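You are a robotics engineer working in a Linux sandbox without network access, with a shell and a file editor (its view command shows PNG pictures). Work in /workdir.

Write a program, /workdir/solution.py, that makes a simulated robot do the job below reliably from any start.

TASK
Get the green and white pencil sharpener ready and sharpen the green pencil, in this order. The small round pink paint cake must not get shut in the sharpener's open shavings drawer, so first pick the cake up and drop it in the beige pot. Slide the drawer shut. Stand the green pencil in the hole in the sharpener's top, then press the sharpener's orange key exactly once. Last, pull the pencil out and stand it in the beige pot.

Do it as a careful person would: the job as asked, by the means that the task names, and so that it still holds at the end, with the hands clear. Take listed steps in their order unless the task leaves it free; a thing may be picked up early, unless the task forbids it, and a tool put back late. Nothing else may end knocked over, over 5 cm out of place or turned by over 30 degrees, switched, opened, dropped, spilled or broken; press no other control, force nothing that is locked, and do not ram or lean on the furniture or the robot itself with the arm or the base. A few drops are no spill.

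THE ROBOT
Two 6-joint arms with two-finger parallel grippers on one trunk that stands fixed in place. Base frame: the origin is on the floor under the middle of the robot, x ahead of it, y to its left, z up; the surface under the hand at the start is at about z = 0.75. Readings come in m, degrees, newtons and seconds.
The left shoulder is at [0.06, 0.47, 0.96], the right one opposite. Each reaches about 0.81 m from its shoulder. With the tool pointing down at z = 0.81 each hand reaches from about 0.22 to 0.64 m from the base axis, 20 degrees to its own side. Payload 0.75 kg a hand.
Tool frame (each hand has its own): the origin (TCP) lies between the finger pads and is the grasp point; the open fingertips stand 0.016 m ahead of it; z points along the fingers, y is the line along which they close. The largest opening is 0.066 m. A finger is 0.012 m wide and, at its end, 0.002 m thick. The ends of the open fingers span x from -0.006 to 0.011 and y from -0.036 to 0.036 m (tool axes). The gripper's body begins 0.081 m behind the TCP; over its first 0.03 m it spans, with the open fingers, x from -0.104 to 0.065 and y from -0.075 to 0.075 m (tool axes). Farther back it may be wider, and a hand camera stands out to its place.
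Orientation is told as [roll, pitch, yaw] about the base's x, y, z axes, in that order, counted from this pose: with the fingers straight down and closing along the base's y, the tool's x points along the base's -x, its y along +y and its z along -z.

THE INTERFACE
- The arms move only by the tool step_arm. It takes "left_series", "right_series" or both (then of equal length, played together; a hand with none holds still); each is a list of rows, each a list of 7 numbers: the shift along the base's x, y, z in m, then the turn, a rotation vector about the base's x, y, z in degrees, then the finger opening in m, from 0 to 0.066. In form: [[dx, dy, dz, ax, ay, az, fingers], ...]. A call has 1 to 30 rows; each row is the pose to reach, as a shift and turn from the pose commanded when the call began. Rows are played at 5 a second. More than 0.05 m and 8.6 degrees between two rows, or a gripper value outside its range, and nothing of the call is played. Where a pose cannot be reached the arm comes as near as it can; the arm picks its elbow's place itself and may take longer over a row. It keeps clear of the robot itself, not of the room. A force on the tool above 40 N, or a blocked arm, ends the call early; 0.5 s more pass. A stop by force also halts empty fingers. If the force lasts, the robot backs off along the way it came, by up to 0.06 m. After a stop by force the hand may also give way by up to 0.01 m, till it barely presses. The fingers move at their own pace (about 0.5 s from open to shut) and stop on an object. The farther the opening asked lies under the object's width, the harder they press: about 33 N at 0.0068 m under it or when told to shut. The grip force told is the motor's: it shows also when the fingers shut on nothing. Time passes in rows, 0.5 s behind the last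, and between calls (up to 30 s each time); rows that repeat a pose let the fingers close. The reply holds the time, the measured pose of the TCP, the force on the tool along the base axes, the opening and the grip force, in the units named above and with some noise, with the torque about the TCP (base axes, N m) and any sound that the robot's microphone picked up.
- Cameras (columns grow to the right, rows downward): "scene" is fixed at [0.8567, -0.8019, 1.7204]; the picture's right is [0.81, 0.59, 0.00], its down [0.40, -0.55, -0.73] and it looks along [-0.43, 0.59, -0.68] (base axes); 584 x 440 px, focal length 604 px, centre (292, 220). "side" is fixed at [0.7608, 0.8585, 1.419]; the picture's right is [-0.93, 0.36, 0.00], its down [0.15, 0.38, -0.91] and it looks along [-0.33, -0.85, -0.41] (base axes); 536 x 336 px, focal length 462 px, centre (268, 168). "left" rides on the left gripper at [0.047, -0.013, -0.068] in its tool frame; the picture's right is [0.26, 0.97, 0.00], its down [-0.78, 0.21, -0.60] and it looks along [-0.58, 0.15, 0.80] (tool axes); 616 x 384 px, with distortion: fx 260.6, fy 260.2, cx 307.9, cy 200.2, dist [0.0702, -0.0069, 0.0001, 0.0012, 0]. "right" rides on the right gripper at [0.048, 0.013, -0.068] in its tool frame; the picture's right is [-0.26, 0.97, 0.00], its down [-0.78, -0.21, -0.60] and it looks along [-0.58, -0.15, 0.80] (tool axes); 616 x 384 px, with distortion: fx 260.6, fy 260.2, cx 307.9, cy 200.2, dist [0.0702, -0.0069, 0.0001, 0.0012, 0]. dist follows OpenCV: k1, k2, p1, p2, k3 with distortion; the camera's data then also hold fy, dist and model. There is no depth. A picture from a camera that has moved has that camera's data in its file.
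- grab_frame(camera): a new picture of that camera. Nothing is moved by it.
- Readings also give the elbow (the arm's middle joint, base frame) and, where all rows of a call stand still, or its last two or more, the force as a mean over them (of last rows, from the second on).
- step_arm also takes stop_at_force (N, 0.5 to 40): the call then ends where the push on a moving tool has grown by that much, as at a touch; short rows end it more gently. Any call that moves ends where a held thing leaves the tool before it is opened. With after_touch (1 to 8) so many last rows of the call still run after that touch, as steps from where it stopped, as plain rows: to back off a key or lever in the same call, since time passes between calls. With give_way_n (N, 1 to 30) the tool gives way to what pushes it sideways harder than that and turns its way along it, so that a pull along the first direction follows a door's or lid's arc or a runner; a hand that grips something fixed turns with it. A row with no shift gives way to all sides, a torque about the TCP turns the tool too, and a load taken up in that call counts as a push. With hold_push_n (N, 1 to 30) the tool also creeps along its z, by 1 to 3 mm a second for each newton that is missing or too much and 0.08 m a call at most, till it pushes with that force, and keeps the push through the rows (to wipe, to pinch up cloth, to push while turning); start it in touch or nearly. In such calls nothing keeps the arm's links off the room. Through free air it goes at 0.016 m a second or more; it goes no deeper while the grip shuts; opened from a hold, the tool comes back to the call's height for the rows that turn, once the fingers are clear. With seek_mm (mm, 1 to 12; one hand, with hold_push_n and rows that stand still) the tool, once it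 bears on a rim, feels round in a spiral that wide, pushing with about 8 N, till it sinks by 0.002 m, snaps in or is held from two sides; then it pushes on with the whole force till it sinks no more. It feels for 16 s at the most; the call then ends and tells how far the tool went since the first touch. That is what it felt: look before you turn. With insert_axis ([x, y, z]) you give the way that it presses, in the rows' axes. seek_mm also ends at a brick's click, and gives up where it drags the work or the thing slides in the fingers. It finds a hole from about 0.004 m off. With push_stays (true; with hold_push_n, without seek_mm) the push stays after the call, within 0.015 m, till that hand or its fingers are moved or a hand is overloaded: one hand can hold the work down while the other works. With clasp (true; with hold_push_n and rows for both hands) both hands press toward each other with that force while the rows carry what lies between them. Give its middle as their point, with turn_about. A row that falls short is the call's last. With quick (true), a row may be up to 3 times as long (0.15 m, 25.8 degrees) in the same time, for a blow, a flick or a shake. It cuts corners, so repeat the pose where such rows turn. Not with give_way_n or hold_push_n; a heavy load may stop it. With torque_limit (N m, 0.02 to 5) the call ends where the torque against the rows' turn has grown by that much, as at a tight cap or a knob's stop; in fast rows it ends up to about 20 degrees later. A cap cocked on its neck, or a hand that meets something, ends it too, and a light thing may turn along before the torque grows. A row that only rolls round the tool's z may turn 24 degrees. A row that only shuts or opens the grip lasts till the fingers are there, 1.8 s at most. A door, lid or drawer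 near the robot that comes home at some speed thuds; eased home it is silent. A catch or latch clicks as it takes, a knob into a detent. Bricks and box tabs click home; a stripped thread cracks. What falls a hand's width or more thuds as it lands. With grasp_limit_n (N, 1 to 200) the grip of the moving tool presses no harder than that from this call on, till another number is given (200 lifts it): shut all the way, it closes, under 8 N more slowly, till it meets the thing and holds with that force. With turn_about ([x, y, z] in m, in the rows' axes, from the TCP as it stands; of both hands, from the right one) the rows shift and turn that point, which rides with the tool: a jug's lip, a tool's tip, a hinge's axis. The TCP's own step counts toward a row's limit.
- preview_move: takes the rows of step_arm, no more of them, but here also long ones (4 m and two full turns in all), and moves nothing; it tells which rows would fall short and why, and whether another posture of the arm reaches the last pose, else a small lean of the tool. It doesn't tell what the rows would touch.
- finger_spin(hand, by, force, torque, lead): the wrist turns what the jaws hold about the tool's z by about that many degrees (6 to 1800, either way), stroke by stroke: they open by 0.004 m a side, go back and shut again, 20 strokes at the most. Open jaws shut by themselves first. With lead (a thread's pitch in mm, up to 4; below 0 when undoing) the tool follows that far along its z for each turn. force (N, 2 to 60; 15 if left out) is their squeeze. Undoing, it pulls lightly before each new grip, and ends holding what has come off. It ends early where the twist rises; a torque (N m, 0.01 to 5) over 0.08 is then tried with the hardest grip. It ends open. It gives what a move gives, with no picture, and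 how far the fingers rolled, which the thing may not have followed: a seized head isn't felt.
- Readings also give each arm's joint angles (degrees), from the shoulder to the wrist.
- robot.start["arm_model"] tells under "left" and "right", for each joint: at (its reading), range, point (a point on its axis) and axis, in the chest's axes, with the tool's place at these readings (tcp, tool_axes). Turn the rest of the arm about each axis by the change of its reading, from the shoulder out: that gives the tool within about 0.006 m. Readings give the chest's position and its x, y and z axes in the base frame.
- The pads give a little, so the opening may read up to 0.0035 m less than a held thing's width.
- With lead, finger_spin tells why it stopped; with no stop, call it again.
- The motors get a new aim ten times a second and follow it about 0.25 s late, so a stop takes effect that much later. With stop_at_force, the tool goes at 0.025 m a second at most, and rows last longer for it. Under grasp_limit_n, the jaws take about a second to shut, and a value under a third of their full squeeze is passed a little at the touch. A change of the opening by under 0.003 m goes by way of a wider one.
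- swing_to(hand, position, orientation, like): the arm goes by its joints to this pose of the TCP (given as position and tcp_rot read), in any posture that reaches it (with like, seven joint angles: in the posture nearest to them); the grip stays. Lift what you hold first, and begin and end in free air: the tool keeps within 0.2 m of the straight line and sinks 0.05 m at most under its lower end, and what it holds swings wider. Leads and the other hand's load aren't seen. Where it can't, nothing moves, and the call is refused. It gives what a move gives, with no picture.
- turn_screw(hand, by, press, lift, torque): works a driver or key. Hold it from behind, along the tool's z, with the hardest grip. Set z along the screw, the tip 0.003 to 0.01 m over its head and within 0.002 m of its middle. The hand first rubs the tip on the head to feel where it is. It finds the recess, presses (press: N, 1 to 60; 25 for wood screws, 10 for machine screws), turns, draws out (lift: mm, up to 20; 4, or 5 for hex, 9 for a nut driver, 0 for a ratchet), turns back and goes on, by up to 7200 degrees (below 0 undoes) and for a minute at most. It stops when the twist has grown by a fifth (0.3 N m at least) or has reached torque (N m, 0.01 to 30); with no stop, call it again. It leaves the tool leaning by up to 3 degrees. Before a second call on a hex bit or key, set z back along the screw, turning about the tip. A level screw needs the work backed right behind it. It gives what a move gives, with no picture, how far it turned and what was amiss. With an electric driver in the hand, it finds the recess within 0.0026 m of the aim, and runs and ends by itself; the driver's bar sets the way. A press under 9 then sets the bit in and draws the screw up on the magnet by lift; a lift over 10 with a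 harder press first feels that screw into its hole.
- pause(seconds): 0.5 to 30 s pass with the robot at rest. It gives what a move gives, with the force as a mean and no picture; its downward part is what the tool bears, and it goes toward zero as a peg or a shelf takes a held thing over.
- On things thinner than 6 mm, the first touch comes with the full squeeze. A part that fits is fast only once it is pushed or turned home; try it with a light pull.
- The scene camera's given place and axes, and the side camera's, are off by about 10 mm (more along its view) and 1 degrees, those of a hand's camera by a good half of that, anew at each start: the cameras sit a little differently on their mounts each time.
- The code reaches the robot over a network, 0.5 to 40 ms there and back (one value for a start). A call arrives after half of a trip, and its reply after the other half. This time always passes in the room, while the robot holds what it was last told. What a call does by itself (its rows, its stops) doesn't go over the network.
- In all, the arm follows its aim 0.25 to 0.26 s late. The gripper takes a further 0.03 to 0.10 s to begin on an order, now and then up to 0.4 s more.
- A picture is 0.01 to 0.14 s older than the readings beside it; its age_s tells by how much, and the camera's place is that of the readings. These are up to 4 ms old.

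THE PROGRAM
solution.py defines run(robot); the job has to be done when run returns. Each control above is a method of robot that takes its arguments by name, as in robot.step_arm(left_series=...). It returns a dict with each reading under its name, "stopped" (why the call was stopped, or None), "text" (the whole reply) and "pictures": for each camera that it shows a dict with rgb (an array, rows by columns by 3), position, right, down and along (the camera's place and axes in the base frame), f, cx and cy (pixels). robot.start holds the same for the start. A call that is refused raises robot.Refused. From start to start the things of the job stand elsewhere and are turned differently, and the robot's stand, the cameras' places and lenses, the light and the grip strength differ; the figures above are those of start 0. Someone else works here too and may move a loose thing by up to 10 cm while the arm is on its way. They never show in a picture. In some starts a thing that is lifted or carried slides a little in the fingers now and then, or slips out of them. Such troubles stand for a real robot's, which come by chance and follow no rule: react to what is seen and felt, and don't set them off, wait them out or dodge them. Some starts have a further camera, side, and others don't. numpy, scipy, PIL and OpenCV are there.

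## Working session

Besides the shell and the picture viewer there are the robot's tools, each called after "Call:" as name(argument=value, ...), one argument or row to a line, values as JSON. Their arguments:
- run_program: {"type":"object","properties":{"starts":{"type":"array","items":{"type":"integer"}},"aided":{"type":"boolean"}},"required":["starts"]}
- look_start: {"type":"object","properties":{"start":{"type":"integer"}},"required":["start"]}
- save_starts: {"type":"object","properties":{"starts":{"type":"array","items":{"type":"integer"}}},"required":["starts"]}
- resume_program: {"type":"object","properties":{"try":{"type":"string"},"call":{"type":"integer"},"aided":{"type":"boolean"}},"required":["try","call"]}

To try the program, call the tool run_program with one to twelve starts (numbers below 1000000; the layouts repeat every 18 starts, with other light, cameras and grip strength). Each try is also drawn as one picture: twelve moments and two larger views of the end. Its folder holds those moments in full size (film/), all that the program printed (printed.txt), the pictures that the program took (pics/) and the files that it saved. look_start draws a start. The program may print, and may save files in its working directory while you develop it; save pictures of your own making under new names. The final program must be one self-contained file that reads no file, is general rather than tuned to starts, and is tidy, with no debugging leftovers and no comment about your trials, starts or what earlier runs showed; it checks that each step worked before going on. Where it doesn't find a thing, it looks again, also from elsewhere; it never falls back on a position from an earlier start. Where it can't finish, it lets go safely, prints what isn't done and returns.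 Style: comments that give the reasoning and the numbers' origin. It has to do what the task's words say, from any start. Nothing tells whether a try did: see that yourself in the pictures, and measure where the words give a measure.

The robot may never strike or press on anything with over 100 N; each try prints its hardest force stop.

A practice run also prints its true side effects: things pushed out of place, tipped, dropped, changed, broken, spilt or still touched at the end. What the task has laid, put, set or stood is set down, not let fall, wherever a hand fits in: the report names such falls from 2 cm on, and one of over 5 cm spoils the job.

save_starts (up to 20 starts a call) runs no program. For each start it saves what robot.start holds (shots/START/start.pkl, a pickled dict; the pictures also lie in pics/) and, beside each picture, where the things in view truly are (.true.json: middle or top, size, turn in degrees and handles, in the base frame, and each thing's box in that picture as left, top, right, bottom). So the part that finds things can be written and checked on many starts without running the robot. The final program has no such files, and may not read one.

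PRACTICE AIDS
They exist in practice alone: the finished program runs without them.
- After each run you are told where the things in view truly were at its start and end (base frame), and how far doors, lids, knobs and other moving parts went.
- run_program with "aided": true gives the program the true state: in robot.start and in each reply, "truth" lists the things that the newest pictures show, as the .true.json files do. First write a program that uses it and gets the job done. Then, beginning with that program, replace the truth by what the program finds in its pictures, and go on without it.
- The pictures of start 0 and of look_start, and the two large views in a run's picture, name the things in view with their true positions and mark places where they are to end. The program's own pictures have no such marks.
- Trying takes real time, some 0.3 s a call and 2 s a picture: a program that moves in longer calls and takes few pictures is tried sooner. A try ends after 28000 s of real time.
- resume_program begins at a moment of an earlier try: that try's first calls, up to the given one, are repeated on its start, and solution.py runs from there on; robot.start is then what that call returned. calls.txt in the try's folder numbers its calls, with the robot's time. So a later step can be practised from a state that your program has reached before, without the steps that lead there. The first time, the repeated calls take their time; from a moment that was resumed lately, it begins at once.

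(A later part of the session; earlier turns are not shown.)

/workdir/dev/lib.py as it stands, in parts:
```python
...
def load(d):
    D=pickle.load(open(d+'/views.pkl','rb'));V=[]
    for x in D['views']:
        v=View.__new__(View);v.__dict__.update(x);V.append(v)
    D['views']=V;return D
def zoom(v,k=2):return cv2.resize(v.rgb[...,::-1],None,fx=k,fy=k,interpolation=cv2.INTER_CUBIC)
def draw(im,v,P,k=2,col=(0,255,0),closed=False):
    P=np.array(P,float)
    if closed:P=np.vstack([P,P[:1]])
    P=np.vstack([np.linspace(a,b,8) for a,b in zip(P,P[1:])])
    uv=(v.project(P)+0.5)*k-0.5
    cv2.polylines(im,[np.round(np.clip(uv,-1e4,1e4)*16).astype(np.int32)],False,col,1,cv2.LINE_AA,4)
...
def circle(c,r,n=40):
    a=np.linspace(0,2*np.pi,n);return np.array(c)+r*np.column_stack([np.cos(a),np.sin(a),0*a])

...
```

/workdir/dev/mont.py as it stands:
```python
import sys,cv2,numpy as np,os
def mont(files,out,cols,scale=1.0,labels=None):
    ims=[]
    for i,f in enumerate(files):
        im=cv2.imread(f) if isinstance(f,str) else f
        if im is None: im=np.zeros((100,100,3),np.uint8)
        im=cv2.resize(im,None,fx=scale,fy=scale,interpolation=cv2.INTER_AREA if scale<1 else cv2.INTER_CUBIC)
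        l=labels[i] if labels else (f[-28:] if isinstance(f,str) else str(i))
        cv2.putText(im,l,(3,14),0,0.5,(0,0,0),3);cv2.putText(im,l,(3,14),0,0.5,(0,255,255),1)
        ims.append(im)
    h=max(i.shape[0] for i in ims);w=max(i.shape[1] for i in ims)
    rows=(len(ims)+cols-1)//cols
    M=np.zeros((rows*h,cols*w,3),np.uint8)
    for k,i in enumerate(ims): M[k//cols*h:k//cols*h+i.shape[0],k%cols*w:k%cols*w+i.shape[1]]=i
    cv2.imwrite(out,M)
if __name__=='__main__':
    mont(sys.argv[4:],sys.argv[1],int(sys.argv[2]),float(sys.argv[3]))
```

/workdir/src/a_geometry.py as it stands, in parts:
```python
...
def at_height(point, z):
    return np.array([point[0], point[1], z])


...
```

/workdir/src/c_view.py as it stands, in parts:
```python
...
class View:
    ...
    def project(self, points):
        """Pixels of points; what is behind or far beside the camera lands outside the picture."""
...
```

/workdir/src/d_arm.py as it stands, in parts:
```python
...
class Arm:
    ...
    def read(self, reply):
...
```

```bash
cd /workdir; cat src/d_arm.py src/f_room.py
```

```text
# ----------------------------------------------------------------------------
# Moving an arm to true poses
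# ----------------------------------------------------------------------------
OPEN = 0.066
ROW_SHIFT, ROW_TURN = 0.047, 8.2      # a little under what one row may hold
# A joint rests this many degrees short of its aim, on the side it came from (measured at the readings).
FRICTION = np.array([0.12, 1.15, 0.45, 0.15, 0.27, 0.15])

# The hand as balls (x, y, z, radius) in the tool frame, measured in the other hand's camera.
# A finger's y counts outward from its pad. The radii hold some millimetres for the arm's errors.
FINGER_BALLS = np.array([(x * side, y, z, radius) for x, y, z, radius in (
    (0.004, 0.001, 0.014, 0.002), (0.006, 0.004, 0.002, 0.005), (0.011, 0.009, -0.018, 0.011),
    (0.017, 0.014, -0.043, 0.017), (0.010, 0.015, -0.065, 0.022)) for side in (1, -1)])
BODY_BALLS = np.array([(-0.004, y, -0.087, 0.030) for y in (-0.06, -0.03, 0.0, 0.03, 0.06)]       # finger rail
                      + [(0.053, y, -0.083, 0.020) for y in (-0.014, 0.014)]                      # small camera
                      + [(-0.095, 0.0, -0.118, 0.038), (-0.05, 0.0, -0.125, 0.028)]               # box on its back
                      + [(-0.008, 0.0, -0.125, 0.038), (0.0, 0.0, -0.16, 0.045)])                 # motors
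TIP_BALLS = 8       # the first so many balls of both fingers may come down to the table
TIP_AHEAD, TIP_HALF_WIDTH = 0.016, 0.006


class Setback(Exception):
    """Something did not go as planned; the step is begun anew from what is seen."""


class Arm:
    """Moves one arm by its true joint angles.

    A reading is the true angle less a fixed offset of up to some degrees. The offsets, and how the
    camera sits on the hand, are fitted to the pictures that the weave has located.
    """

    def __init__(self, robot, side):
        self.robot, self.side = robot, side
        self.told = Kinematics(robot.start, side)       # the arm as the readings have it
        self.kin = Kinematics(robot.start, side)        # the arm where it truly stands
        self.offsets = np.zeros(6)
        self.mount = np.zeros(6)        # camera's shift (mm) and turn, in its own axes
        self.shots = []                 # for each located picture: how it was taken, and its true pose
        self.push = np.array([-FRICTION, FRICTION])     # extra aim that a joint needs going down / up
        self.aim = None                 # the commanded pose, known exactly after anchor()
        self.opening = OPEN
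        self.load = np.zeros((0, 4))    # balls of what the hand holds
        self.read(robot.start)
        first = View(robot.start["pictures"][side])
        self.place(first)
        self.camera_in_tool = first.taken[1:]

    def read(self, reply):
        side = self.side
        self.reply = reply
        self.width = reply[side + "_grip_width"]
        self.reading = self.told.from_reading(reply[side + "_joint angles"])
        # The pose is told more finely than the joints; use it wherever it fixes them well.
        if abs(self.reading[4]) > 12.0 and self.reading[2] > 22.0:
            axes = Rotation.from_euler("xyz", reply[side + "_tcp_rot"], degrees=True).as_matrix() @ FINGERS_DOWN
            self.reading = self.told.inverse(np.array(reply[side + "_position"]), axes, self.reading[3])

    @property
    def q(self):
        return self.reading + self.offsets

    @property
    def pose(self):
        return self.kin.forward(self.q)

    def solve(self, pos, axes):
        return self.kin.inverse(np.asarray(pos, float), axes, self.q[3])

    def room(self, q):
        return self.kin.room(q - self.offsets)

    def balls(self, q, opening, loaded=True):
        """Centres and radii of balls that cover the arm in these postures."""
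        fingers = (FINGER_BALLS + [0.0, opening / 2.0, 0.0, 0.0])[:, None] * [[1, 1, 1, 1], [1, -1, 1, 1]]
        hand = np.vstack([fingers.reshape(-1, 4), BODY_BALLS, self.load[:None if loaded else 0]])
        elbow, wrist, pos, axes = self.kin.links(q)
        forearm = elbow[..., None, :] + np.linspace(0.0, 1.0, 6)[:, None] * (wrist - elbow)[..., None, :]
        centres = np.concatenate([pos[..., None, :] + hand[:, :3] @ np.swapaxes(axes, -1, -2), forearm], -2)
        return centres, np.r_[hand[:, 3], [0.05] * 6]

    # -- calibration ---------------------------------------------------------
    def _camera(self, readings, pos_in_tool, axes_in_tool, offsets, shift, mount):
        pos, axes = self.told.forward(readings + offsets)
        camera_axes = axes @ axes_in_tool
        camera_pos = pos + shift + (axes @ pos_in_tool[..., None])[..., 0] + camera_axes @ mount[:3] / 1000.0
        return camera_pos, camera_axes @ to_matrix(mount[3:])

    def place(self, view):
        """Gives a picture of this hand the pose that the calibration has for it."""
        if view.taken is None:
            pos, axes = self.told.forward(self.reading)
            view.taken = self.reading.copy(), axes.T @ (view.pos - pos), axes.T @ view.axes
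        view.pos, view.axes = self._camera(*view.taken, self.offsets, self.kin.shoulder - self.told.shoulder,
                                           self.mount)

    def calibrate(self, view):
        """Fits the joints' offsets, the shoulder's place and the camera's mount, with one more picture."""
        self.shots.append((*view.taken, view.pos, view.axes))
        *taken, seen_pos, seen_axes = (np.array(column) for column in zip(*self.shots))
        # A picture is good to about 0.5 mm and 0.1 degrees; the newest are nearest to the work at hand.
        weight = np.ones((len(self.shots), 1))
        weight[-2:] = 1.5
        spread = np.r_[[2.5] * 6, 20.0, 20.0, 4.0, [5.0] * 3, [0.4] * 3]      # what is to be expected of each

        def errors(x):
            pos, axes = self._camera(*taken, x[:6], x[6:9] / 1000.0, x[9:])
            turn = to_rotvec(seen_axes @ np.swapaxes(axes, 1, 2))
            return np.r_[(weight * np.hstack([(seen_pos - pos) / 0.0005, turn / 0.1])).ravel(), x / spread]

        start = np.r_[self.offsets, 1000.0 * (self.kin.shoulder - self.told.shoulder), self.mount]
        x = least_squares(errors, start, loss="soft_l1", f_scale=2.0).x
        self.offsets, self.kin.shoulder, self.mount = x[:6], self.told.shoulder + x[6:9] / 1000.0, x[9:]

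    # -- motion --------------------------------------------------------------
    def _rest_aim(self, readings):
        """The aim that leaves the joints at these readings with no pull against their friction."""
        wrist = self.told.links(readings)[1]
        reach = np.linalg.norm((wrist - self.told.shoulder)[..., :2], axis=-1)
        # The arm's weight sags the shoulder by 1.1 degrees at 0.38 m of reach and 1.75 at 0.55 m.
        return readings - np.array([0, -0.2, 0.25, 0, 0.15, 0]) - reach[..., None] * np.array([0, 3.55, 0, 0, 0, 0])

    def anchor(self):
        """Rows count from the commanded pose, which no reading tells; swing_to sets it outright."""
        aim = self._rest_aim(self.reading)
        pos, axes = self.told.forward(aim)
        angles = Rotation.from_matrix(axes @ FINGERS_DOWN).as_euler("xyz", degrees=True)
        like = np.insert(aim * self.told.signs, 2, 0.0)
        self.read(self.robot.swing_to(hand=self.side, position=pos.tolist(), orientation=angles.tolist(),
                                      like=like.tolist()))
        self.aim = pos, axes

    def _play(self, aims):
        """Sends these joint aims as rows, with rows put in between wherever a step is too long."""
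        poses, last = [], self.told.inverse(*self.aim, aims[0][3])
        for aim in aims:
            for count in range(1, 40):
                pos, axes = self.told.forward(np.linspace(last, aim, count + 1))
                pos[0], axes[0] = poses[-1] if poses else self.aim
                turns = np.linalg.norm(to_rotvec(axes[1:] @ np.swapaxes(axes[:-1], 1, 2)), axis=1)
                if np.linalg.norm(np.diff(pos, axis=0), axis=1).max() < ROW_SHIFT and turns.max() < ROW_TURN:
                    break
            poses += zip(pos[1:], axes[1:])
            last = aim
        while poses:
            # A call's turn is one rotation vector, so it has to stay well under a half turn.
            turns = to_rotvec(np.array([axes for _, axes in poses[:30]]) @ self.aim[1].T)
            count = int(np.argmax(np.r_[np.linalg.norm(turns, axis=1) > 150.0, True]))
            rows = [[*(pos - self.aim[0]).tolist(), *turn.tolist(), self.opening]
                    for (pos, _), turn in zip(poses[:count], turns)]
            self.read(self.robot.step_arm(**{self.side + "_series": rows}))
            if self.reply["stopped"]:
                self.aim = self.told.forward(self.reading)      # a stop sets the command to the reading
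                raise Setback(self.reply["stopped"])
            self.aim, poses = poses[count - 1], poses[count:]

    def follow(self, path, learn=True, relax=True):
        """Goes through these true postures, one a row, each joint aimed beyond its friction."""
        path = np.asarray(path) - self.offsets
        steps = np.diff(np.vstack([self.reading, path]), axis=0)
        way = np.clip(steps / 0.03, -1.0, 1.0)
        extra = np.where(way > 0, self.push[1], self.push[0]) * np.abs(way)
        aims = self._rest_aim(path) + extra
        # Two rows let the joints arrive; taking the extra off again keeps them from creeping on.
        self._play([*aims, aims[-1], aims[-1]] + [self._rest_aim(path[-1])] * relax)
        if learn:
            short = np.clip(path[-1] - self.reading, -0.4, 0.4) * (np.abs(way[-1]) == 1.0)
            self.push[(way[-1] > 0).astype(int), np.arange(6)] += 0.6 * short
            self.push = np.clip(self.push, [-FRICTION - 0.6, FRICTION - 0.7], [-FRICTION + 0.7, FRICTION + 0.6])

    def joint_path(self, start, goal, step=0.035):
        """A straight path in the joints, eased at both ends, in rows of at most `step` at the TCP."""
        pos, axes = self.kin.forward(np.linspace(start, goal, 12))
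        turn = np.linalg.norm(to_rotvec(axes[1:] @ np.swapaxes(axes[:-1], 1, 2)), axis=1).sum()
        rows = max(np.linalg.norm(np.diff(pos, axis=0), axis=1).sum() / step, turn / (200.0 * step),
                   np.abs(goal - start).max() / 9.0)
        share = np.linspace(0.0, 1.0, int(np.ceil(1.25 * rows)) + 2)[1:, None]
        return start + (goal - start) * (0.5 * share + 0.25 * (1.0 - np.cos(np.pi * share)))

    def line_path(self, pos, axes, step):
        """A path that takes the TCP straight to this pose."""
        here, now = self.pose
        turn = to_rotvec(axes @ now.T)
        share = np.linspace(0.0, 1.0, int(max(norm(pos - here) / step, norm(turn) / 4.0)) + 2)[1:, None]
        return self.solve(here + (pos - here) * share, Rotation.from_rotvec(turn * share, degrees=True).as_matrix() @ now)

    def move_line(self, pos, axes=None, step=0.015, **how):
        self.follow(self.line_path(np.asarray(pos, float), self.pose[1] if axes is None else axes, step), **how)

    def settle(self, pos, axes, tolerance=0.0012, point=np.zeros(3), tries=6, **how):
        """Nudges the arm till this point of the tool is where the pose has it. Returns what is left."""
        for attempt in range(tries + 1):
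            here, now = self.pose
            left = norm(pos + axes @ point - here - now @ point)
            if attempt == tries or (left < tolerance and norm(to_rotvec(axes @ now.T)) < 1.0):
                return left
            self.move_line(pos, axes, step=0.008, **how)

    def grip(self, opening, **how):
        self.opening = float(opening)
        self.read(self.robot.step_arm(**{self.side + "_series": [[0, 0, 0, 0, 0, 0, self.opening]] * 2}, **how))



# ----------------------------------------------------------------------------
# What the arms have to keep clear of
# ----------------------------------------------------------------------------
SLAB_AHEAD, SLAB_TOP = 0.125, 0.84      # the plate that carries the arms ends this far ahead of the shoulders
CLUTTER_LOW, CLUTTER_SHAPE, VOXEL = np.array([0.25, -0.7, TABLE + 0.01]), (60, 100, 15), 0.01


def rectangle_distance(x, y, x_range, half_width):
    """Signed distance in the plane from a rectangle that is symmetric in y."""
    dx, dy = np.maximum(x_range[0] - x, x - x_range[1]), np.abs(y) - half_width
    return np.hypot(np.maximum(dx, 0.0), np.maximum(dy, 0.0)) + np.minimum(np.maximum(dx, dy), 0.0)


class Room:
    """The things of the job as exact shapes, and all else as far as the pictures outline it."""

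    def __init__(self):
        self.slab = 0.06 + SLAB_AHEAD
        self.cake = self.pot = self.sharpener = self.pencil = None
        self.voxels = CLUTTER_LOW + VOXEL * np.moveaxis(np.indices(CLUTTER_SHAPE), 0, -1)
        self.empty = np.zeros(CLUTTER_SHAPE, bool)
        self.table_end = -np.inf
        self.to_clutter = None

    def _uprights(self, points):
        """For each upright shape: its name, the points' distances from its outline, and its top."""
        def round_distance(centre):
            return np.linalg.norm((points - centre)[..., :2], axis=-1)

        yield "slab", points[..., 0] - self.slab, SLAB_TOP
        if self.cake is not None:
            yield "cake", round_distance(self.cake) - CAKE_RADIUS, self.cake[2]
        if self.pot is not None:
            yield "pot", np.abs(round_distance(self.pot) - POT_RADIUS + 0.002) - 0.002, POT_RIM
        if self.sharpener is not None:
            hole, front, drawer = self.sharpener
            x, y = (points - hole) @ front, (points - hole) @ np.cross(UP, front)
            yield "body", rectangle_distance(x, y, (-0.05, 0.05), 0.042), 0.825
            yield "top", round_distance(hole) - TOP_RADIUS, SHARPENER_TOP
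            yield "key", round_distance(hole + KEY_OFFSET * front) - 0.007, KEY_TOP
            yield "drawer", np.abs(rectangle_distance(x, y, (0.0, 0.053 + drawer), 0.034)) - 0.001, 0.793
            yield "tab", rectangle_distance(x - drawer, y, (TAB_END - TAB_LENGTH, TAB_END), 0.014), TAB_TOP

    def gap(self, centres, radii, skip=()):
        """The least room that a set of balls has, leaving out the things named in `skip`."""
        z = centres[..., 2]
        distance = z - TABLE
        distance[..., :TIP_BALLS] += 0.02
        for name, beside, top in self._uprights(centres):
            if name not in skip:
                distance = np.minimum(distance, np.hypot(np.maximum(beside, 0.0), np.maximum(z - top, 0.0)))
        if self.pencil is not None and "pencil" not in skip:
            tip, along = self.pencil
            nearest = tip + np.clip((centres - tip) @ along, 0.0, PENCIL_LENGTH)[..., None] * along
            distance = np.minimum(distance, np.linalg.norm(centres - nearest, axis=-1) - PENCIL_RADIUS)
        return (distance - radii).min(-1)

    def carve(self, weave, view):
        """Space through which a picture shows bare weave is empty."""
        self.empty |= weave.shows_bare(view, self.voxels)
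        columns = np.nonzero(view.bare.any(0))[0] + MAP_FIRST[1] + weave.origin[1]
        self.table_end = max(self.table_end, columns.max() * WEAVE_PITCH[1] - 0.02)
        self.to_clutter = None

    def clutter(self, centres, radii):
        """How deep, in voxels, a set of balls reaches into space that was not seen to be empty."""
        if self.to_clutter is None:
            doubtful = ~self.empty & (self.voxels[..., 1] < self.table_end)
            for name, beside, _ in self._uprights(self.voxels[:, :, :1]):
                doubtful &= beside > (POT_INNER if name in ("pot", "drawer") else 0.015)
            doubtful = np.pad(binary_opening(doubtful, np.ones((2, 2, 1))), 6)
            self.to_clutter = distance_transform_edt(~doubtful) * VOXEL + (not doubtful.any())
        index = np.round((centres - CLUTTER_LOW) / VOXEL).astype(int) + 6
        index = np.clip(index, 0, np.array(self.to_clutter.shape) - 1)
        return np.maximum(radii + VOXEL - self.to_clutter[tuple(np.moveaxis(index, -1, 0))], 0.0).sum(-1) / VOXEL
```

```bash
cd /workdir; cat src/e_find.py
```

```text
# ----------------------------------------------------------------------------
# Finding the things. Their sizes are measured on the things themselves.
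# ----------------------------------------------------------------------------
TABLE = 0.75
WORK_LOW, WORK_HIGH = np.array([0.14, -0.52, TABLE]), np.array([0.80, 0.28, 1.15])   # what the hands can reach

CAKE_RADIUS, CAKE_HEIGHT, PAINT_RADIUS = 0.021, 0.012, 0.018      # the paint lies in a white pan
POT_RADIUS, POT_INNER, POT_RIM, POT_FLOOR = 0.040, 0.036, 0.850, 0.759
PENCIL_LENGTH, PENCIL_RADIUS, PENCIL_CONE = 0.170, 0.0035, 0.0175  # green but for the bare wood cone
SHARPENER_TOP, TOP_RADIUS, HOLE_BOTTOM, HOLE_RADIUS = 0.866, 0.038, 0.823, 0.0055
KEY_OFFSET, KEY_TOP, KEY_TRAVEL = 0.028, 0.872, 0.003             # the key is on the drawer's side of the hole
TAB_END, TAB_LENGTH, TAB_TOP = 0.067, 0.012, 0.783                # the shut drawer's white tab, from the hole

Pencil = namedtuple("Pencil", "tip along")      # `along` points from the tip to the blunt end
Sharpener = namedtuple("Sharpener", "hole front drawer")    # `drawer`: how far it stands out along `front`


def in_workspace(points):
    return ((points > WORK_LOW) & (points < WORK_HIGH)).all(-1)


def channels(view):
    return np.moveaxis(view.rgb.astype(np.float32), -1, 0)


def nearest_to_rays(origins, rays):
    across = np.eye(3) - rays[:, :, None] * rays[:, None, :]
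    return np.linalg.solve(across.sum(0) + 1e-9 * np.eye(3), (across @ origins[..., None]).sum(0))[:, 0]


# -- the cake ------------------------------------------------------------------
def pinkness(view):
    red, green, blue = channels(view)
    return (np.minimum(red, blue) - green) / (red + 20.0)     # paint 0.3 to 0.4; the red ink pad is under 0.15


def whiteness(view):
    red, _, blue = channels(view)
    return blue / np.percentile(blue, 99.5) * (blue > 0.8 * red)


def round_spots(view, image, least):
    """The ray and the solid angle of each whole, elliptic patch in which the image exceeds `least`."""
    spots = []
    for outline in cv2.findContours((image > least).astype(np.uint8), cv2.RETR_EXTERNAL, cv2.CHAIN_APPROX_NONE)[0]:
        if len(outline) < 16 or outline.min() == 0 or (outline.max(0) + 1 >= image.shape[::-1]).any():
            continue
        rays = view.rays(outline[:, 0])
        ray = unit(rays.mean(0))
        flat = (rays / (rays @ ray)[:, None] @ shortest_turn(UP, ray))[:, :2].astype(np.float32) * view.f
        middle, size, _ = cv2.fitEllipse(flat)
        if abs(cv2.contourArea(flat) / (np.pi / 4.0 * size[0] * size[1] + 1e-9) - 1.0) < 0.06:
            # The outline runs through the middle of the outermost pixels.
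            spots.append((shortest_turn(UP, ray) @ unit([*middle, view.f]),
                          np.pi / 4.0 * (size[0] + 0.7) * (size[1] + 0.7) / view.f ** 2))
    return spots


def find_cake(views, height=None):
    """The middle of the cake's top: from two pictures or more, or from one if its height is known.

    A cake that has fallen on its face shows its white pan instead of the paint.
    """
    for colour, least, radius in ((pinkness, 0.17, PAINT_RADIUS), (whiteness, 0.75, CAKE_RADIUS)):
        spots = [(view.pos, *spot) for view in views for spot in round_spots(view, colour(view), least)]
        if not spots:
            continue
        origins, rays, angles = (np.array(column) for column in zip(*spots))
        if height is None:
            guesses = [nearest_to_rays(origins[[a, b]], rays[[a, b]]) for a in range(len(spots)) for b in range(a)
                       if norm(origins[a] - origins[b]) > 0.05]
        else:
            guesses = origins + rays * ((height - origins[:, 2:]) / np.minimum(rays[:, 2:], -0.02))
        best = np.zeros(len(spots), bool)
        for top in guesses:
            distance = np.linalg.norm(top - origins, axis=1)
            size = np.sqrt(angles * distance ** 2 / (np.pi * np.abs(rays[:, 2]) + 1e-9)) / radius
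            agree = (np.linalg.norm(np.cross(top - origins, rays), axis=1) < 0.003) & (np.abs(size - 1.0) < 0.2)
            if in_workspace(top) and top[2] < POT_RIM and agree.sum() > best.sum():
                best, found = agree, top
        if height is not None and best.any():
            return found
        if best.sum() >= 2:
            return nearest_to_rays(origins[best], rays[best])
    return None


def find_cake_in_pot(view, pot):
    """Where the cake lies on the pot's floor, from a picture taken down into the pot."""
    floor = plane_grid((pot[0] - POT_INNER, pot[0] + POT_INNER), (pot[1] - POT_INNER, pot[1] + POT_INNER),
                       POT_FLOOR + CAKE_HEIGHT, 0.001)
    inside = np.linalg.norm((floor - pot)[..., :2], axis=-1) < POT_INNER
    paint = inside & (view.sample(floor, pinkness(view)) > 0.15)
    return floor[paint].mean(0) if paint.sum() > 100 else None


# -- the pot and the sharpener: circles at known heights -------------------------
def rings(flat, radius, count=24):
    """For each pixel, the values at `count` places on a circle round it."""
    pad = int(radius) + 1
    wide = np.pad(flat, pad, constant_values=np.nan)
    corners = pad + np.round([radius * level(angle)[:2] for angle in np.arange(count) * 360.0 / count]).astype(int)
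    return np.array([wide[i:i + flat.shape[0], j:j + flat.shape[1]] for i, j in corners])


def brighter(flat, step, bright, dark, contrast=0.08):
    """The share of a circle on which the ring of one radius is brighter than the other, less the opposite."""
    first, second = rings(flat, bright / step), rings(flat, dark / step)
    return np.nan_to_num(np.clip((first - second) / (contrast * (first + 0.05)), -1.0, 1.0)).mean(0)


def best_place(views, z, score, step, near=None, within=0.006):
    """The place at height z where score(flat picture, step) is best over all pictures, and that sum."""
    low, high = (WORK_LOW - 0.04, WORK_HIGH + 0.04) if near is None else (near - within - 0.045, near + within + 0.045)
    grid = plane_grid((low[0], high[0]), (low[1], high[1]), z, step)
    total = np.zeros(grid.shape[:2], np.float32)
    for view in views:
        blue = channels(view)[2]        # the weave is orange, so pale things stand out best in blue
        flat = view.sample(grid, blue / np.percentile(blue, 99.5), outside=np.nan)
        seen = np.isfinite(flat)
        if seen.any():
            part = find_objects(seen.astype(np.uint8))[0]
            total[part] += np.maximum(score(flat[part], step), 0.0)
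    if near is not None:
        total *= np.abs(grid - near).max(-1) <= within
    return grid[np.unravel_index(total.argmax(), total.shape)], total.max()


def find_pot(views):
    """The middle of the pot's rim, which is paler than the wall inside it and than most outside it."""
    def rim(flat, step, contrast=0.08):
        radius = (POT_RADIUS + POT_INNER) / 2.0
        return np.minimum(brighter(flat, step, radius, radius - 0.005, contrast),
                          brighter(flat, step, radius, radius + 0.005, contrast) + 0.3)

    # By chance the weave scores up to 0.7; the whole rim scores 1.
    place, score = best_place(views, POT_RIM, lambda flat, step: rim(flat, step) - 0.65, 0.0015)
    return best_place(views, POT_RIM, lambda flat, step: rim(flat, step, 0.3), 0.0007, place)[0] if score > 0.12 else None


def find_hole(views, near=None):
    """The middle of the sharpener's top: a grey spot with nothing but white for 2 cm round it."""
    def spot(flat, step):
        white = np.minimum(*((rings(flat, radius / step) > 0.7).mean(0) for radius in (0.010, 0.018)))
        grey = brighter(flat, step, HOLE_RADIUS + 0.002, HOLE_RADIUS - 0.002)
        return grey * np.clip((white - 0.6) / 0.2, 0.0, 1.0) - 0.4

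    # The lit side of the hole is as white as the top, so the top's edge tells the middle better.
    def edge(flat, step):
        return np.maximum(brighter(flat, step, TOP_RADIUS - 0.001, TOP_RADIUS + 0.001, 0.5), 0.0) ** 2

    place, score = best_place(views, SHARPENER_TOP, spot, 0.0015, near, 0.012)
    return best_place(views, SHARPENER_TOP, edge, 0.0004, place)[0] if score > 0.25 else None


def find_key(views, hole):
    """The horizontal direction from the hole to the orange key, which is the way the drawer opens."""
    angles = np.arange(0.0, 360.0, 1.0)
    ways = np.array([level(angle) for angle in angles])
    points = at_height(hole, KEY_TOP - 0.003) + ways[:, None] * (KEY_OFFSET + np.linspace(-0.004, 0.004, 5))[:, None]
    total = np.zeros(len(angles))
    for view in views:
        red, _, blue = channels(view)
        orange = view.sample(points, np.clip((red - blue) / (red + 1.0) - 0.1, 0.0, 0.2) * (red > 0.6 * red.max()))
        if np.median(view.sample(points, whiteness(view))) > 0.7:
            total += orange.mean(1)
    total = uniform_filter(total, 28, mode="wrap")      # the key spans 28 degrees
    return ways[total.argmax()] if total.max() > 0.05 else None


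def find_drawer(views, hole, front):
    """How far the drawer stands out, and the direction `front` made more exact; by its white tab."""
    out = np.arange(0.04, 0.14, 0.0005)
    side = np.arange(-0.03, 0.0301, 0.0005)
    grid = at_height(hole, TAB_TOP) + out[:, None, None] * front + side[:, None] * np.cross(UP, front)
    total = np.zeros(grid.shape[:2])
    length, half = int(TAB_LENGTH / 0.0005), 26     # the tab is 0.026 m wide
    for view in views:
        white = np.clip(view.sample(grid, whiteness(view)), 0.3, 0.8) - 0.3
        tab = np.roll(uniform_filter(white, (length - 4, 2 * half - 4)), length // 2, 0)
        before = np.roll(uniform_filter(white, (8, 2 * half - 4)), -6, 0)
        beside = np.roll(uniform_filter(white, (length - 4, 8)), length // 2, 0)
        beside = np.maximum(np.roll(beside, half + 6, 1), np.roll(beside, -half - 6, 1))
        total += np.maximum(2.0 * tab - before - beside, 0.0) ** 2 * view.shows(grid, 3)
    total *= ((out > TAB_END - 0.008) & (out < TAB_END + 0.062))[:, None] & (np.abs(side) < 0.012)
    i, j = np.unravel_index(total.argmax(), total.shape)
    if total[i, j] < 0.25:
        return None
    return out[i] - TAB_END, unit(at_height(grid[i, j] - hole, 0.0))


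def find_sharpener(views, near=None):
    hole = find_hole(views, near)
    front = None if hole is None else find_key(views, hole)
    drawer = None if front is None else find_drawer(views, hole, front)
    return drawer and Sharpener(hole, drawer[1], drawer[0])


# -- the pencil ------------------------------------------------------------------
GREEN = 0.22        # greenness of the pencil is 0.3 to 0.6, that of the teal sharpener under 0.2


def greenness(view):
    red, green, blue = channels(view)
    return np.maximum(green - np.maximum(red, blue), 0.0) / (green + 20.0)


def green_points(views, images):
    """Points in space that are green in two pictures or more, with the number of pictures."""
    masks = [(image > GREEN).astype(np.uint8) for image in images]
    points, votes = [], []
    for view, mask in zip(views, masks):
        inside = cv2.distanceTransform(mask, cv2.DIST_L2, 3)
        ridge = np.argwhere((inside > 0) & (inside >= cv2.dilate(inside, np.ones((3, 3)))))[:, ::-1]
        if len(ridge) == 0:
            continue
        rays = view.rays(ridge[::len(ridge) // 40 + 1])
        tries = view.pos + rays[:, None] * np.arange(1.5, 0.05, -0.002)[:, None]     # of equals, the lowest wins
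        within, count = in_workspace(tries), np.zeros(tries.shape[:2])
        if not within.any():
            continue
        for other, other_mask in zip(views, masks):
            if norm(other.pos - view.pos) > 0.04:
                count += other.sample(tries, other_mask) * within
        points += list(tries[np.arange(len(rays)), count.argmax(1)][count.max(1) > 0])
        votes += list(count.max(1)[count.max(1) > 0])
    return np.array(points), np.array(votes)


def fit_green_line(views, images, middle, along):
    """Moves a line onto the middle of the green stripe in all pictures; None if they do not fix it."""
    stations, offsets = np.arange(-0.1, 0.1, 0.005), np.linspace(-0.01, 0.01, 41)
    origins, rays, normals = [], [], []
    for view, image in zip(views, images):
        normal = unit(np.cross(along, middle - view.pos))
        grid = middle + stations[:, None, None] * along + offsets[:, None] * normal
        green = view.sample(grid, image)
        weight = np.clip(green - 0.3 * GREEN, 0.0, 0.7 * GREEN)
        width = weight.sum(1) / (0.7 * GREEN) * (offsets[1] - offsets[0])
        whole = view.shows(grid).all(1) & (green.max(1) > GREEN) & (width > 0.004) & (width < 0.011)
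        if whole.sum() >= 4:
            centres = (grid * weight[..., None]).sum(1)[whole] / weight.sum(1)[whole, None]
            origins += [view.pos] * len(centres)
            rays += list(centres - view.pos)
            normals.append(normal)
    if len(normals) < 2 or np.abs(np.array(normals) @ np.array(normals).T).min() > np.cos(np.radians(15.0)):
        return None
    across = shortest_turn(UP, along)[:, :2]

    def misses(x):
        normal = np.cross(rays, along + across @ x[2:])
        distance = ((np.array(origins) - middle - across @ x[:2]) * normal).sum(1) / np.linalg.norm(normal, axis=1)
        return distance / 0.0004

    x = least_squares(misses, np.zeros(4), loss="cauchy", x_scale=[0.001, 0.001, 0.01, 0.01]).x
    return middle + across @ x[:2], unit(along + across @ x[2:])


def find_green_stick(views):
    """The two ends of as much of the pencil's green as can be seen, wherever it is."""
    images = [greenness(view) for view in views]
    points, votes = green_points(views, images)
    if len(points) < 10:
        return None
    random, best = np.random.default_rng(0), np.zeros(len(points), bool)
    for a, b in random.choice(points, (300, 2), p=votes / votes.sum()):
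        if norm(a - b) > 0.03:
            near = np.linalg.norm(np.cross(points - a, unit(b - a)), axis=1) < 0.005
            near &= np.linalg.norm(points - a, axis=1) < PENCIL_LENGTH
            best = near if votes[near].sum() > votes[best].sum() else best
    if best.sum() < 8:
        return None
    line = points[best].mean(0), np.linalg.svd(points[best] - points[best].mean(0), full_matrices=False)[2][0]
    for _ in range(3):
        line = line and fit_green_line(views, images, *line)
    if line is None:
        return None
    axis = line[0] + np.arange(-0.17, 0.17, 0.001)[:, None] * line[1]
    # A picture taken along the pencil smears its ends, so it does not count here.
    green = [view.sample(axis[None], image)[0] * (20.0 < angle_between(line[0] - view.pos, line[1]) < 160.0)
             for view, image in zip(views, images)]
    # Fingers may hide up to 4 cm of it.
    runs = label(binary_closing(binary_opening(np.max(green, 0) > GREEN, np.ones(3)), np.ones(41)))[0]
    if not runs.any():
        return None
    ends = axis[runs == np.bincount(runs)[1:].argmax() + 1][[0, -1]]
    return ends if 0.05 < norm(ends[1] - ends[0]) < PENCIL_LENGTH else None


def cone_score(views, end, outward):
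    """How much paler it is just beyond this end of the green than to either side, summed over pictures."""
    total = 0.0
    for view in views:
        beside = unit(np.cross(outward, end - view.pos))
        grid = end + np.linspace(0.002, 0.008, 7)[:, None, None] * outward + np.arange(-9, 10)[:, None] * 0.001 * beside
        if view.shows(grid).all() and view.sample(np.array([[end - 0.004 * outward]]), greenness(view))[0, 0] > GREEN:
            blue = np.log(view.sample(grid, channels(view)[2]) + 20.0)
            total += blue[:, 8:11].mean() - np.percentile(np.c_[blue[:, :5], blue[:, -5:]], 70)
    return total


def find_pencil(views):
    """The pencil, lying with its cone in sight or standing in something."""
    ends = find_green_stick(views)
    if ends is None:
        return None
    ends = ends[np.argsort(ends[:, 2])]
    along = unit(ends[1] - ends[0])
    # The cone scores about 0.4 a picture, the weave -0.1.
    lower, upper = cone_score(views, ends[0], -along), cone_score(views, ends[1], along)
    if along[2] > 0.6:
        return Pencil(ends[1] - along * PENCIL_LENGTH, along)
    if norm(ends[1] - ends[0]) < 0.1 or max(lower, upper) < 0.5 or abs(lower - upper) < 1.0:
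        return None
    return Pencil(ends[0] - along * PENCIL_CONE, along) if lower > upper else Pencil(ends[1] + along * PENCIL_CONE, -along)


def pencil_is_at(view, pencil, grip):
    """Whether a close picture shows the pencil still lying on its line, and green round the grip point."""
    green = greenness(view)
    pixels = np.argwhere(green > 1.3 * GREEN)[::5, ::-1]
    round_grip = view.sample((grip + np.linspace(-0.015, 0.015, 13)[:, None] * pencil.along)[None], green)
    if len(pixels) == 0 or (round_grip > GREEN).mean() < 0.5:
        return False
    # For each green ray: how far it misses the pencil's line, and where along the pencil.
    rays, offset = view.rays(pixels), view.pos - pencil.tip
    normal = np.cross(rays, pencil.along)
    miss = np.abs(normal @ offset) / np.linalg.norm(normal, axis=1)
    station = (np.cross(rays, offset) * normal).sum(1) / (normal ** 2).sum(1)
    on_pencil = (miss < 0.0055) & (station > PENCIL_CONE - 0.008) & (station < PENCIL_LENGTH + 0.008)
    return on_pencil.sum() > 0.93 * (miss < 0.02).sum()
```

```bash
cd /workdir; cat src/g_plan.py; cat runs/008_start7/notes.txt | head -30; ls runs/008_start7
```

```text
# ----------------------------------------------------------------------------
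# Choosing poses and routes
# ----------------------------------------------------------------------------
MIRROR = {"right": np.ones(6), "left": np.array([-1, 1, 1, -1, 1, -1])}
PARKED = np.array([12.0, -21.0, 104.0, 0.0, 97.0, 12.0])     # the right hand high up beside the work
BACK_OFF = 0.045        # the last stretch to a thing is straight, and begins this far from it
CAKE_OPENING, PENCIL_OPENING = 0.058, 0.022     # 8 mm of play to each side
NO_WAY_ON = 20.0        # cost of a grasp that only serves to lay the thing down where it is handier

Choice = namedtuple("Choice", "cost arm pos axes")


def cheapest(choices):
    best = min(choices, key=lambda choice: choice.cost, default=None)
    return best if best is not None and np.isfinite(best.cost) else None


def best_of(arm, pos, axes, cost):
    k = int(np.argmin(cost))
    return Choice(cost[k], arm, pos[k], axes[k])


def yaws_and_tilts(tilts, rolls=(0.0,)):
    """Tool axes for all headings with these tilts and rolls, and the tilt of each."""
    options = [(yaw, tilt, roll) for yaw in range(-180, 180, 10) for tilt in tilts for roll in rolls]
    return (np.array([tool_axes(yaw, tilt) @ rot_z(roll) for yaw, tilt, roll in options]),
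            np.array(options)[:, 1])


def tip_corner(axes, width, way):
    """In the tool frame, the corner of the fingertips that leads when they go this way."""
    lead = np.clip((way @ axes) / 0.05, -1.0, 1.0)      # an edge square to the way leads with its middle
    return lead * [TIP_HALF_WIDTH, width / 2.0 + 0.002, 0.0] + [0.0, 0.0, TIP_AHEAD]


def down_to(pos, axes, width, floor):
    """These poses raised or lowered till the fingertips are at the height `floor`."""
    pos = pos.copy()
    pos[..., 2] = floor - (axes[..., 2, :] * tip_corner(axes, width, -UP)).sum(-1)
    return pos


def poses_holding(held, target, spins):
    """The tool's poses that put a pencil `held` in the tool frame at `target`, spun about itself."""
    def frame(along, side):
        side = unit(side - along * (side @ along))
        return np.column_stack([along, side, np.cross(along, side)])

    level_side = np.cross(UP + [1e-4, 0.0, 0.0], target.along)
    axes = frame(target.along, level_side) @ _spin(spins, 1, 2) @ frame(held.along, np.array([0.0, 1.0, 0.0])).T
    return target.tip - axes @ held.tip, axes


def is_lying(pencil):
    return abs(pencil.along[2]) < 0.35


def pull_out(pencil):
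    """The move that takes a standing pencil out of the hole or the pot."""
    lowest = min(pencil.tip[2], pencil.tip[2] + PENCIL_LENGTH * pencil.along[2])
    return pencil.along / pencil.along[2] * max(KEY_TOP + 0.012 - lowest, 0.02)


class Planner:
    """Rates many poses at once by the room that they leave to joint limits and to things."""

    def __init__(self, arms, room):
        self.arms, self.room = arms, room

    def other(self, arm):
        return self.arms["left" if arm.side == "right" else "right"]

    def gap_to_other(self, arm, centres, radii):
        other = self.other(arm)
        their, their_radii = other.balls(other.q, other.width)
        distance = np.linalg.norm(centres[..., None, :] - their, axis=-1)
        return (distance - their_radii - radii[:, None]).min((-1, -2))

    def rate(self, arm, axes, *stops, skip=(), loaded=False):
        """The cost of going straight through stops (positions, opening); infinite if it cannot be done."""
        postures = np.array([arm.kin.inverse(pos, axes) for pos, _ in stops])
        # With a straight wrist the forearm would have to spin; so would it between two unlike postures.
        room = np.minimum(arm.room(postures), np.abs(postures[..., 4]) - 13.0).min(0)
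        able = (room > 2.0) & (np.ptp(postures, axis=0).max(-1) < 40.0)
        cost = np.where(able, 2.0 * np.maximum(1.0 - room / 12.0, 0.0) ** 2, np.inf)
        cost += np.abs(postures[0] - arm.q).sum(-1) / 1000.0       # of equals, the nearest
        for q, (_, opening) in zip(postures, stops) if able.any() else ():
            balls = arm.balls(q[able], opening, loaded)
            gap = self.room.gap(*balls, skip)
            cost[able] += np.where(gap > 0.0, 3.0 * np.maximum(1.0 - gap / 0.01, 0.0) ** 2, np.inf)
            cost[able] += 0.15 * self.room.clutter(*balls)
        return cost

    def route(self, arm, goal):
        """A path to this posture; it rises as far as needed by swinging the arm up at the shoulder."""
        def raised(q, degrees):
            return q - [0.0, degrees, 0.0, 0.0, 0.0, 0.0]

        lifts = (0.0, 8.0, 16.0, 28.0)
        options = [[raised(arm.q, a), raised(goal, b)] for a in lifts for b in lifts]
        options += [[raised(arm.q, a), PARKED * MIRROR[arm.side], raised(goal, b)] for a in lifts for b in lifts]
        best, lowest = None, np.inf
        for waypoints in options:
            stops = [arm.q, *waypoints, goal]
            path = np.vstack([arm.q] + [arm.joint_path(a, b) for a, b in zip(stops, stops[1:]) if (a != b).any()])
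            balls = arm.balls(path, arm.width)
            gap = np.minimum(self.room.gap(*balls), self.gap_to_other(arm, *balls) - 0.005)
            if gap.min() < min(gap[0], gap[-1], 0.005) - 0.002 or arm.room(path).min() < min(arm.room(arm.q), 0.0):
                continue
            cost = (0.1 + (np.maximum(0.03 - gap, 0.0) / 0.01) ** 2 + 0.3 * self.room.clutter(*balls)).sum()
            # Somebody may have moved the pot since the last look, so long ways go over its height.
            low = (balls[0][1:, :, 2] - balls[1]).min(1) < POT_RIM + 0.01
            cost += 30.0 * np.linalg.norm(np.diff(balls[0][:, 0, :2], axis=0), axis=1)[low].sum()
            if cost < lowest:
                best, lowest = path, cost
        if best is None:
            raise Setback("no free route for the %s arm" % arm.side)
        return best

    # -- places to look from ---------------------------------------------------
    def viewpoint(self, arm, target, elevations, unlike):
        """A pose from which the camera sees the target past the other arm, from another side than `unlike`."""
        camera, camera_axes = arm.camera_in_tool
        sight = unit([-0.3, 0.0, 1.0])      # in the tool frame: just clear of the fingertips
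        options = np.array([(azimuth, elevation, spin, distance) for azimuth in range(0, 360, 15)
                            for elevation in elevations for spin in range(0, 360, 45) for distance in (0.22, 0.3)])
        axes = (_spin(options[:, 0], 0, 1) @ _spin(90.0 + options[:, 1], 2, 0) @ _spin(options[:, 2], 0, 1)
                @ shortest_turn(sight, UP))
        rays = axes @ sight
        eyes = target - rays * options[:, 3:]
        pos = eyes - axes @ camera
        # Better are poses that are near and that show much of the weave.
        cost = self.rate(arm, axes, (pos - 0.015 * UP, OPEN)) + 3.0 * options[:, 3] + (axes @ camera_axes)[:, 2, 2]
        postures = arm.kin.inverse(pos, axes)
        for eye in unlike:
            apart = np.abs(np.sin(np.radians(options[:, 0] - heading(target - eye))))
            cost += 3.0 * np.maximum(0.8 - apart, 0.0)
        able = np.isfinite(cost)
        if able.any():
            gap = self.gap_to_other(arm, *arm.balls(postures[able], OPEN))
            other = self.other(arm)
            centres, radii = other.balls(other.q, other.width, loaded=False)
            between = np.linspace(target, eyes[able], 12, axis=1)[:, :, None]
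            free = (np.linalg.norm(between - centres, axis=-1) - radii).min((1, 2))
            cost[able] += np.where(gap > 0.02, 100.0 * np.maximum(0.025 - free, 0.0), np.inf)
        return best_of(arm, pos, axes, cost)

    # -- the cake ----------------------------------------------------------------
    def cake_grasp(self):
        """The grasp that is best for taking the cake and for bringing it to the pot."""
        top = self.room.cake
        axes, tilt = yaws_and_tilts(np.arange(-30.0, 46.0, 7.5))
        back = -axes[:, :, 2]
        pos = down_to(top + 0.012 * back, axes, 2.0 * CAKE_RADIUS, top[2] - CAKE_HEIGHT + 0.002)
        choices = []
        for arm in self.arms.values():
            cost = self.rate(arm, axes, (pos + BACK_OFF * back, OPEN), (pos + 0.02 * back, CAKE_OPENING),
                             (pos, CAKE_OPENING), skip=["cake"])
            onward = min(self.cake_release(arm, np.array([0.0, 0.0, 0.012])).cost, NO_WAY_ON)
            choices.append(best_of(arm, pos, axes, cost + (tilt / 35.0) ** 2 + onward))
        return cheapest(choices)

    def cake_release(self, arm, held):
        """As low in the pot's mouth as the fingers fit. `held` is the cake's middle in the tool frame."""
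        axes, tilt = yaws_and_tilts(np.arange(-30.0, 76.0, 15.0))
        choices = []
        for height in (-0.01, 0.0, 0.01, 0.025):
            pos = self.room.pot + height * UP - axes @ held
            cost = self.rate(arm, axes, (pos + BACK_OFF * UP, 0.052), (pos, 0.052), skip=["cake"])
            choices.append(best_of(arm, pos, axes, cost + (tilt / 50.0) ** 2 + 60.0 * height))
        return min(choices, key=lambda choice: choice.cost)

    # -- the pencil --------------------------------------------------------------
    def pencil_put(self, arm, held, places):
        """The best way to bring the held pencil to one of the places (pencil, way in, cost)."""
        spins = np.arange(0.0, 360.0, 7.5)
        pos, axes = (np.concatenate(part) for part in zip(*(poses_holding(held, place[0], spins) for place in places)))
        way_in, extra = (np.repeat([place[k] for place in places], len(spins), axis=0) for k in (1, 2))
        cost = extra + self.rate(arm, axes, (pos - way_in, 0.01), (pos, PENCIL_OPENING),
                                 (pos - BACK_OFF * axes[:, :, 2], PENCIL_OPENING), skip=["pencil"])
        return best_of(arm, pos, axes, cost), places[int(np.argmin(cost)) // len(spins)]

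    def pencil_grasp(self, places):
        """The grasp that is best for taking the pencil and for bringing it to one of the places."""
        pencil = self.room.pencil
        lying = is_lying(pencil)
        spins = np.add.outer([0.0, 180.0], np.arange(-21.0, 22.0, 7.0)).ravel() if lying else np.arange(0.0, 360.0, 7.5)
        options = []
        for arm, reach, pitch, flip in product(self.arms.values(), (0.1, 0.115, 0.13, 0.145),
                                               np.arange(-40.0, 61.0, 10.0), (1.0, -1.0)):
            # The grip is `reach` from the tip; with a pitch above zero the fingers point toward the tip.
            along = -np.array([flip * np.cos(np.radians(pitch)), 0.0, np.sin(np.radians(pitch))])
            held = Pencil(np.array([0.0, 0.0, 0.013 if lying else 0.006]) - reach * along, along)
            pos, axes = poses_holding(held, pencil, spins)
            back = -axes[:, :, 2]
            cost = (pitch / 45.0) ** 2 + ((reach - 0.12) / 0.03) ** 2
            if lying:
                floor = (pencil.tip + reach * pencil.along)[2] - PENCIL_RADIUS
                pos = down_to(pos, axes, 2.0 * PENCIL_RADIUS, floor)
                # Leaning sideways lifts one fingertip over the pencil's middle.
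                cost = cost + (axes[:, 2, 1] / 0.22) ** 2 + np.where(back[:, 2] > 0.65, 0.0, np.inf)
            out = pos + (0.02 * back if lying else pull_out(pencil))
            cost = cost + self.rate(arm, axes, (pos + BACK_OFF * back, OPEN), (pos, PENCIL_OPENING),
                                    (out, PENCIL_OPENING), skip=["pencil"])
            options.append((best_of(arm, pos, axes, cost), held))
        best = None
        for grasp, held in sorted(options, key=lambda option: option[0].cost):
            if grasp.cost >= (np.inf if best is None else best.cost):
                break
            total = grasp._replace(cost=grasp.cost + min(self.pencil_put(grasp.arm, held, places)[0].cost, NO_WAY_ON))
            best = cheapest([total] if best is None else [best, total])
        return best

    def lay_down(self, arm, flat):
        """A free place in both hands' reach for the load, which lies flat when the tool has the axes `flat`."""
        spots = plane_grid((0.33, 0.46), (-0.15, 0.06), TABLE, 0.04).reshape(-1, 3)
        axes = np.repeat(_spin(np.arange(0.0, 360.0, 15.0), 0, 1) @ flat, len(spots), axis=0)
        middle = np.tile(spots, (24, 1))
        pos = down_to(middle - axes @ arm.load[:, :3].mean(0), axes, arm.width, TABLE + 0.002)
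        # Things that roll are best left far from the table's edge.
        cost = 20.0 * np.maximum(middle[:, 1] - self.room.table_end + 0.12, 0.0)
        cost += self.rate(arm, axes, (pos + BACK_OFF * UP, OPEN), (pos + 0.025 * UP, OPEN), loaded=True)
        return cheapest([best_of(arm, pos, axes, cost + self.rate(arm, axes, (pos, arm.width + 0.016)))])

    # -- pushing with the shut fingers ---------------------------------------------
    def poke(self, start, end, skip):
        """The pose with the fingertips' leading corner at `start`, from which it can go on to `end`."""
        way = unit(end - start)
        axes, tilt = yaws_and_tilts(np.arange(0.0, 56.0, 5.0), rolls=(0.0, 90.0, -90.0))
        pos = start - (axes @ tip_corner(axes, 0.0, way)[..., None])[..., 0]
        # Fingers that point across the push would meet the thing with their flanks, not their tips.
        aslant = np.maximum(0.3 - axes[:, :, 2] @ way, 0.0) * 20.0
        return cheapest(best_of(arm, pos, axes, aslant + (tilt / 30.0) ** 2 + self.rate(
            arm, axes, (pos + 0.04 * UP - 0.02 * axes[:, :, 2], OPEN), (pos, 0.0), (pos + end - start, 0.0), skip=skip))
            for arm in self.arms.values())
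82 v12 survey cake [ 0.488  -0.0377  0.7608] pot [ 0.3086 -0.1144  0.85  ] Sharpener(hole=array([0.6112, 0.0315, 0.866 ]), front=array([-0.9995, -0.0326,  0.    ]), drawer=np.float64(0.054000000000000076)) Pencil(tip=array([0.3975, 0.1332, 0.7541]), along=array([-0.3256, -0.9455, -0.0026]))
82 v12 >> drop_cake
89 v12 approach ('r c2.4 t29 h19', array([ 0.4823, -0.0398,  0.7676]))
103 v13   settled r 0.7 [-0.3 -0.2 -0.7]
104 v13   settled r 0.6 [ 0.5 -0.5  0. ]
106 v13 took [ 0.5 -1.3  0.4] w 40.1
108 v13 approach ('r c0.7 t0 h0', array([ 0.3101, -0.1158,  0.8744]))
113 v14 pot [ 0.3079 -0.1137  0.85  ]
116 v14   settled r 1.8 [ 0.5 -0.1 -1.8]
124 v15 SETBACK the cake is not to be seen in the pot
124 v15 >> recover
270 v37 unlocated right
317 v46 SETBACK not found: cake
317 v46 >> recover
466 v68 unlocated right
514 v77 SETBACK not found: cake
514 v77 >> recover
526 v77 right [ 1.07  0.3  -0.28 -3.55 -0.19  2.92] [-4.5  4.5 -1. ] [ 2.5 -4.4 -7.7  0.1 -0.2 -0.1] 56
526 v77 left [ 0.47 -0.18  0.2  -1.68 -3.54  3.45] [-13.4   3.8   0.7] [-0.8  5.7  9.6 -0.6  0.   0.1] 15
calls.txt
film
film.png
notes.txt
pics
printed.txt
solution.py
views.pkl
```

```bash
cd /workdir; cat > dev/t20.py <<'E'
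exec(open('/workdir/dev/lib.py').read())
D=load('runs/008_start7');V=D['views']
v=V[14];print(v.cam,v.pos,v.located)
im=zoom(v,2);pot=np.array([0.3079,-0.1137,0.85])
draw(im,v,circle(pot,0.04));draw(im,v,circle(at_height(pot,0.77),0.036))
cv2.imwrite('/tmp/a.png',im)
u=v.project(at_height(pot,0.77)).astype(int);print(u)
print(v.rgb[u[1]-30:u[1]+31:10,u[0]-30:u[0]+31:10].reshape(7,-1))
E
python3 dev/t20.py
```

```text
right [ 0.3045 -0.1078  1.0782] True
[324 107]
[[181 143 118 132 108  82  44  33  23  50  38  29  23  14   5  95  73  51 143 113  81]
 [133 109  81  60  43  36  78  27  34  84  29  36  63  37  34  43  31  21 113  88  63]
 [ 63  48  32  66  22  26  86  28  36  88  28  37  80  24  32  42  32  22  83  63  43]
 [ 33  23  11  83  62  59 111  43  56 102  37  50  90  61  56  47  35  23  56  37  21]
 [ 65  50  35  65  54  42 109  94  85  98  82  74  62  50  37  52  38  25  90  68  47]
 [159 137 107 110  95  77 107  90  74 104  89  72  89  75  59  64  50  38 119  92  67]
 [219 196 166 158 135 108 113  96  78 111  94  76  99  84  66 148 116  84 148 120  89]]
```

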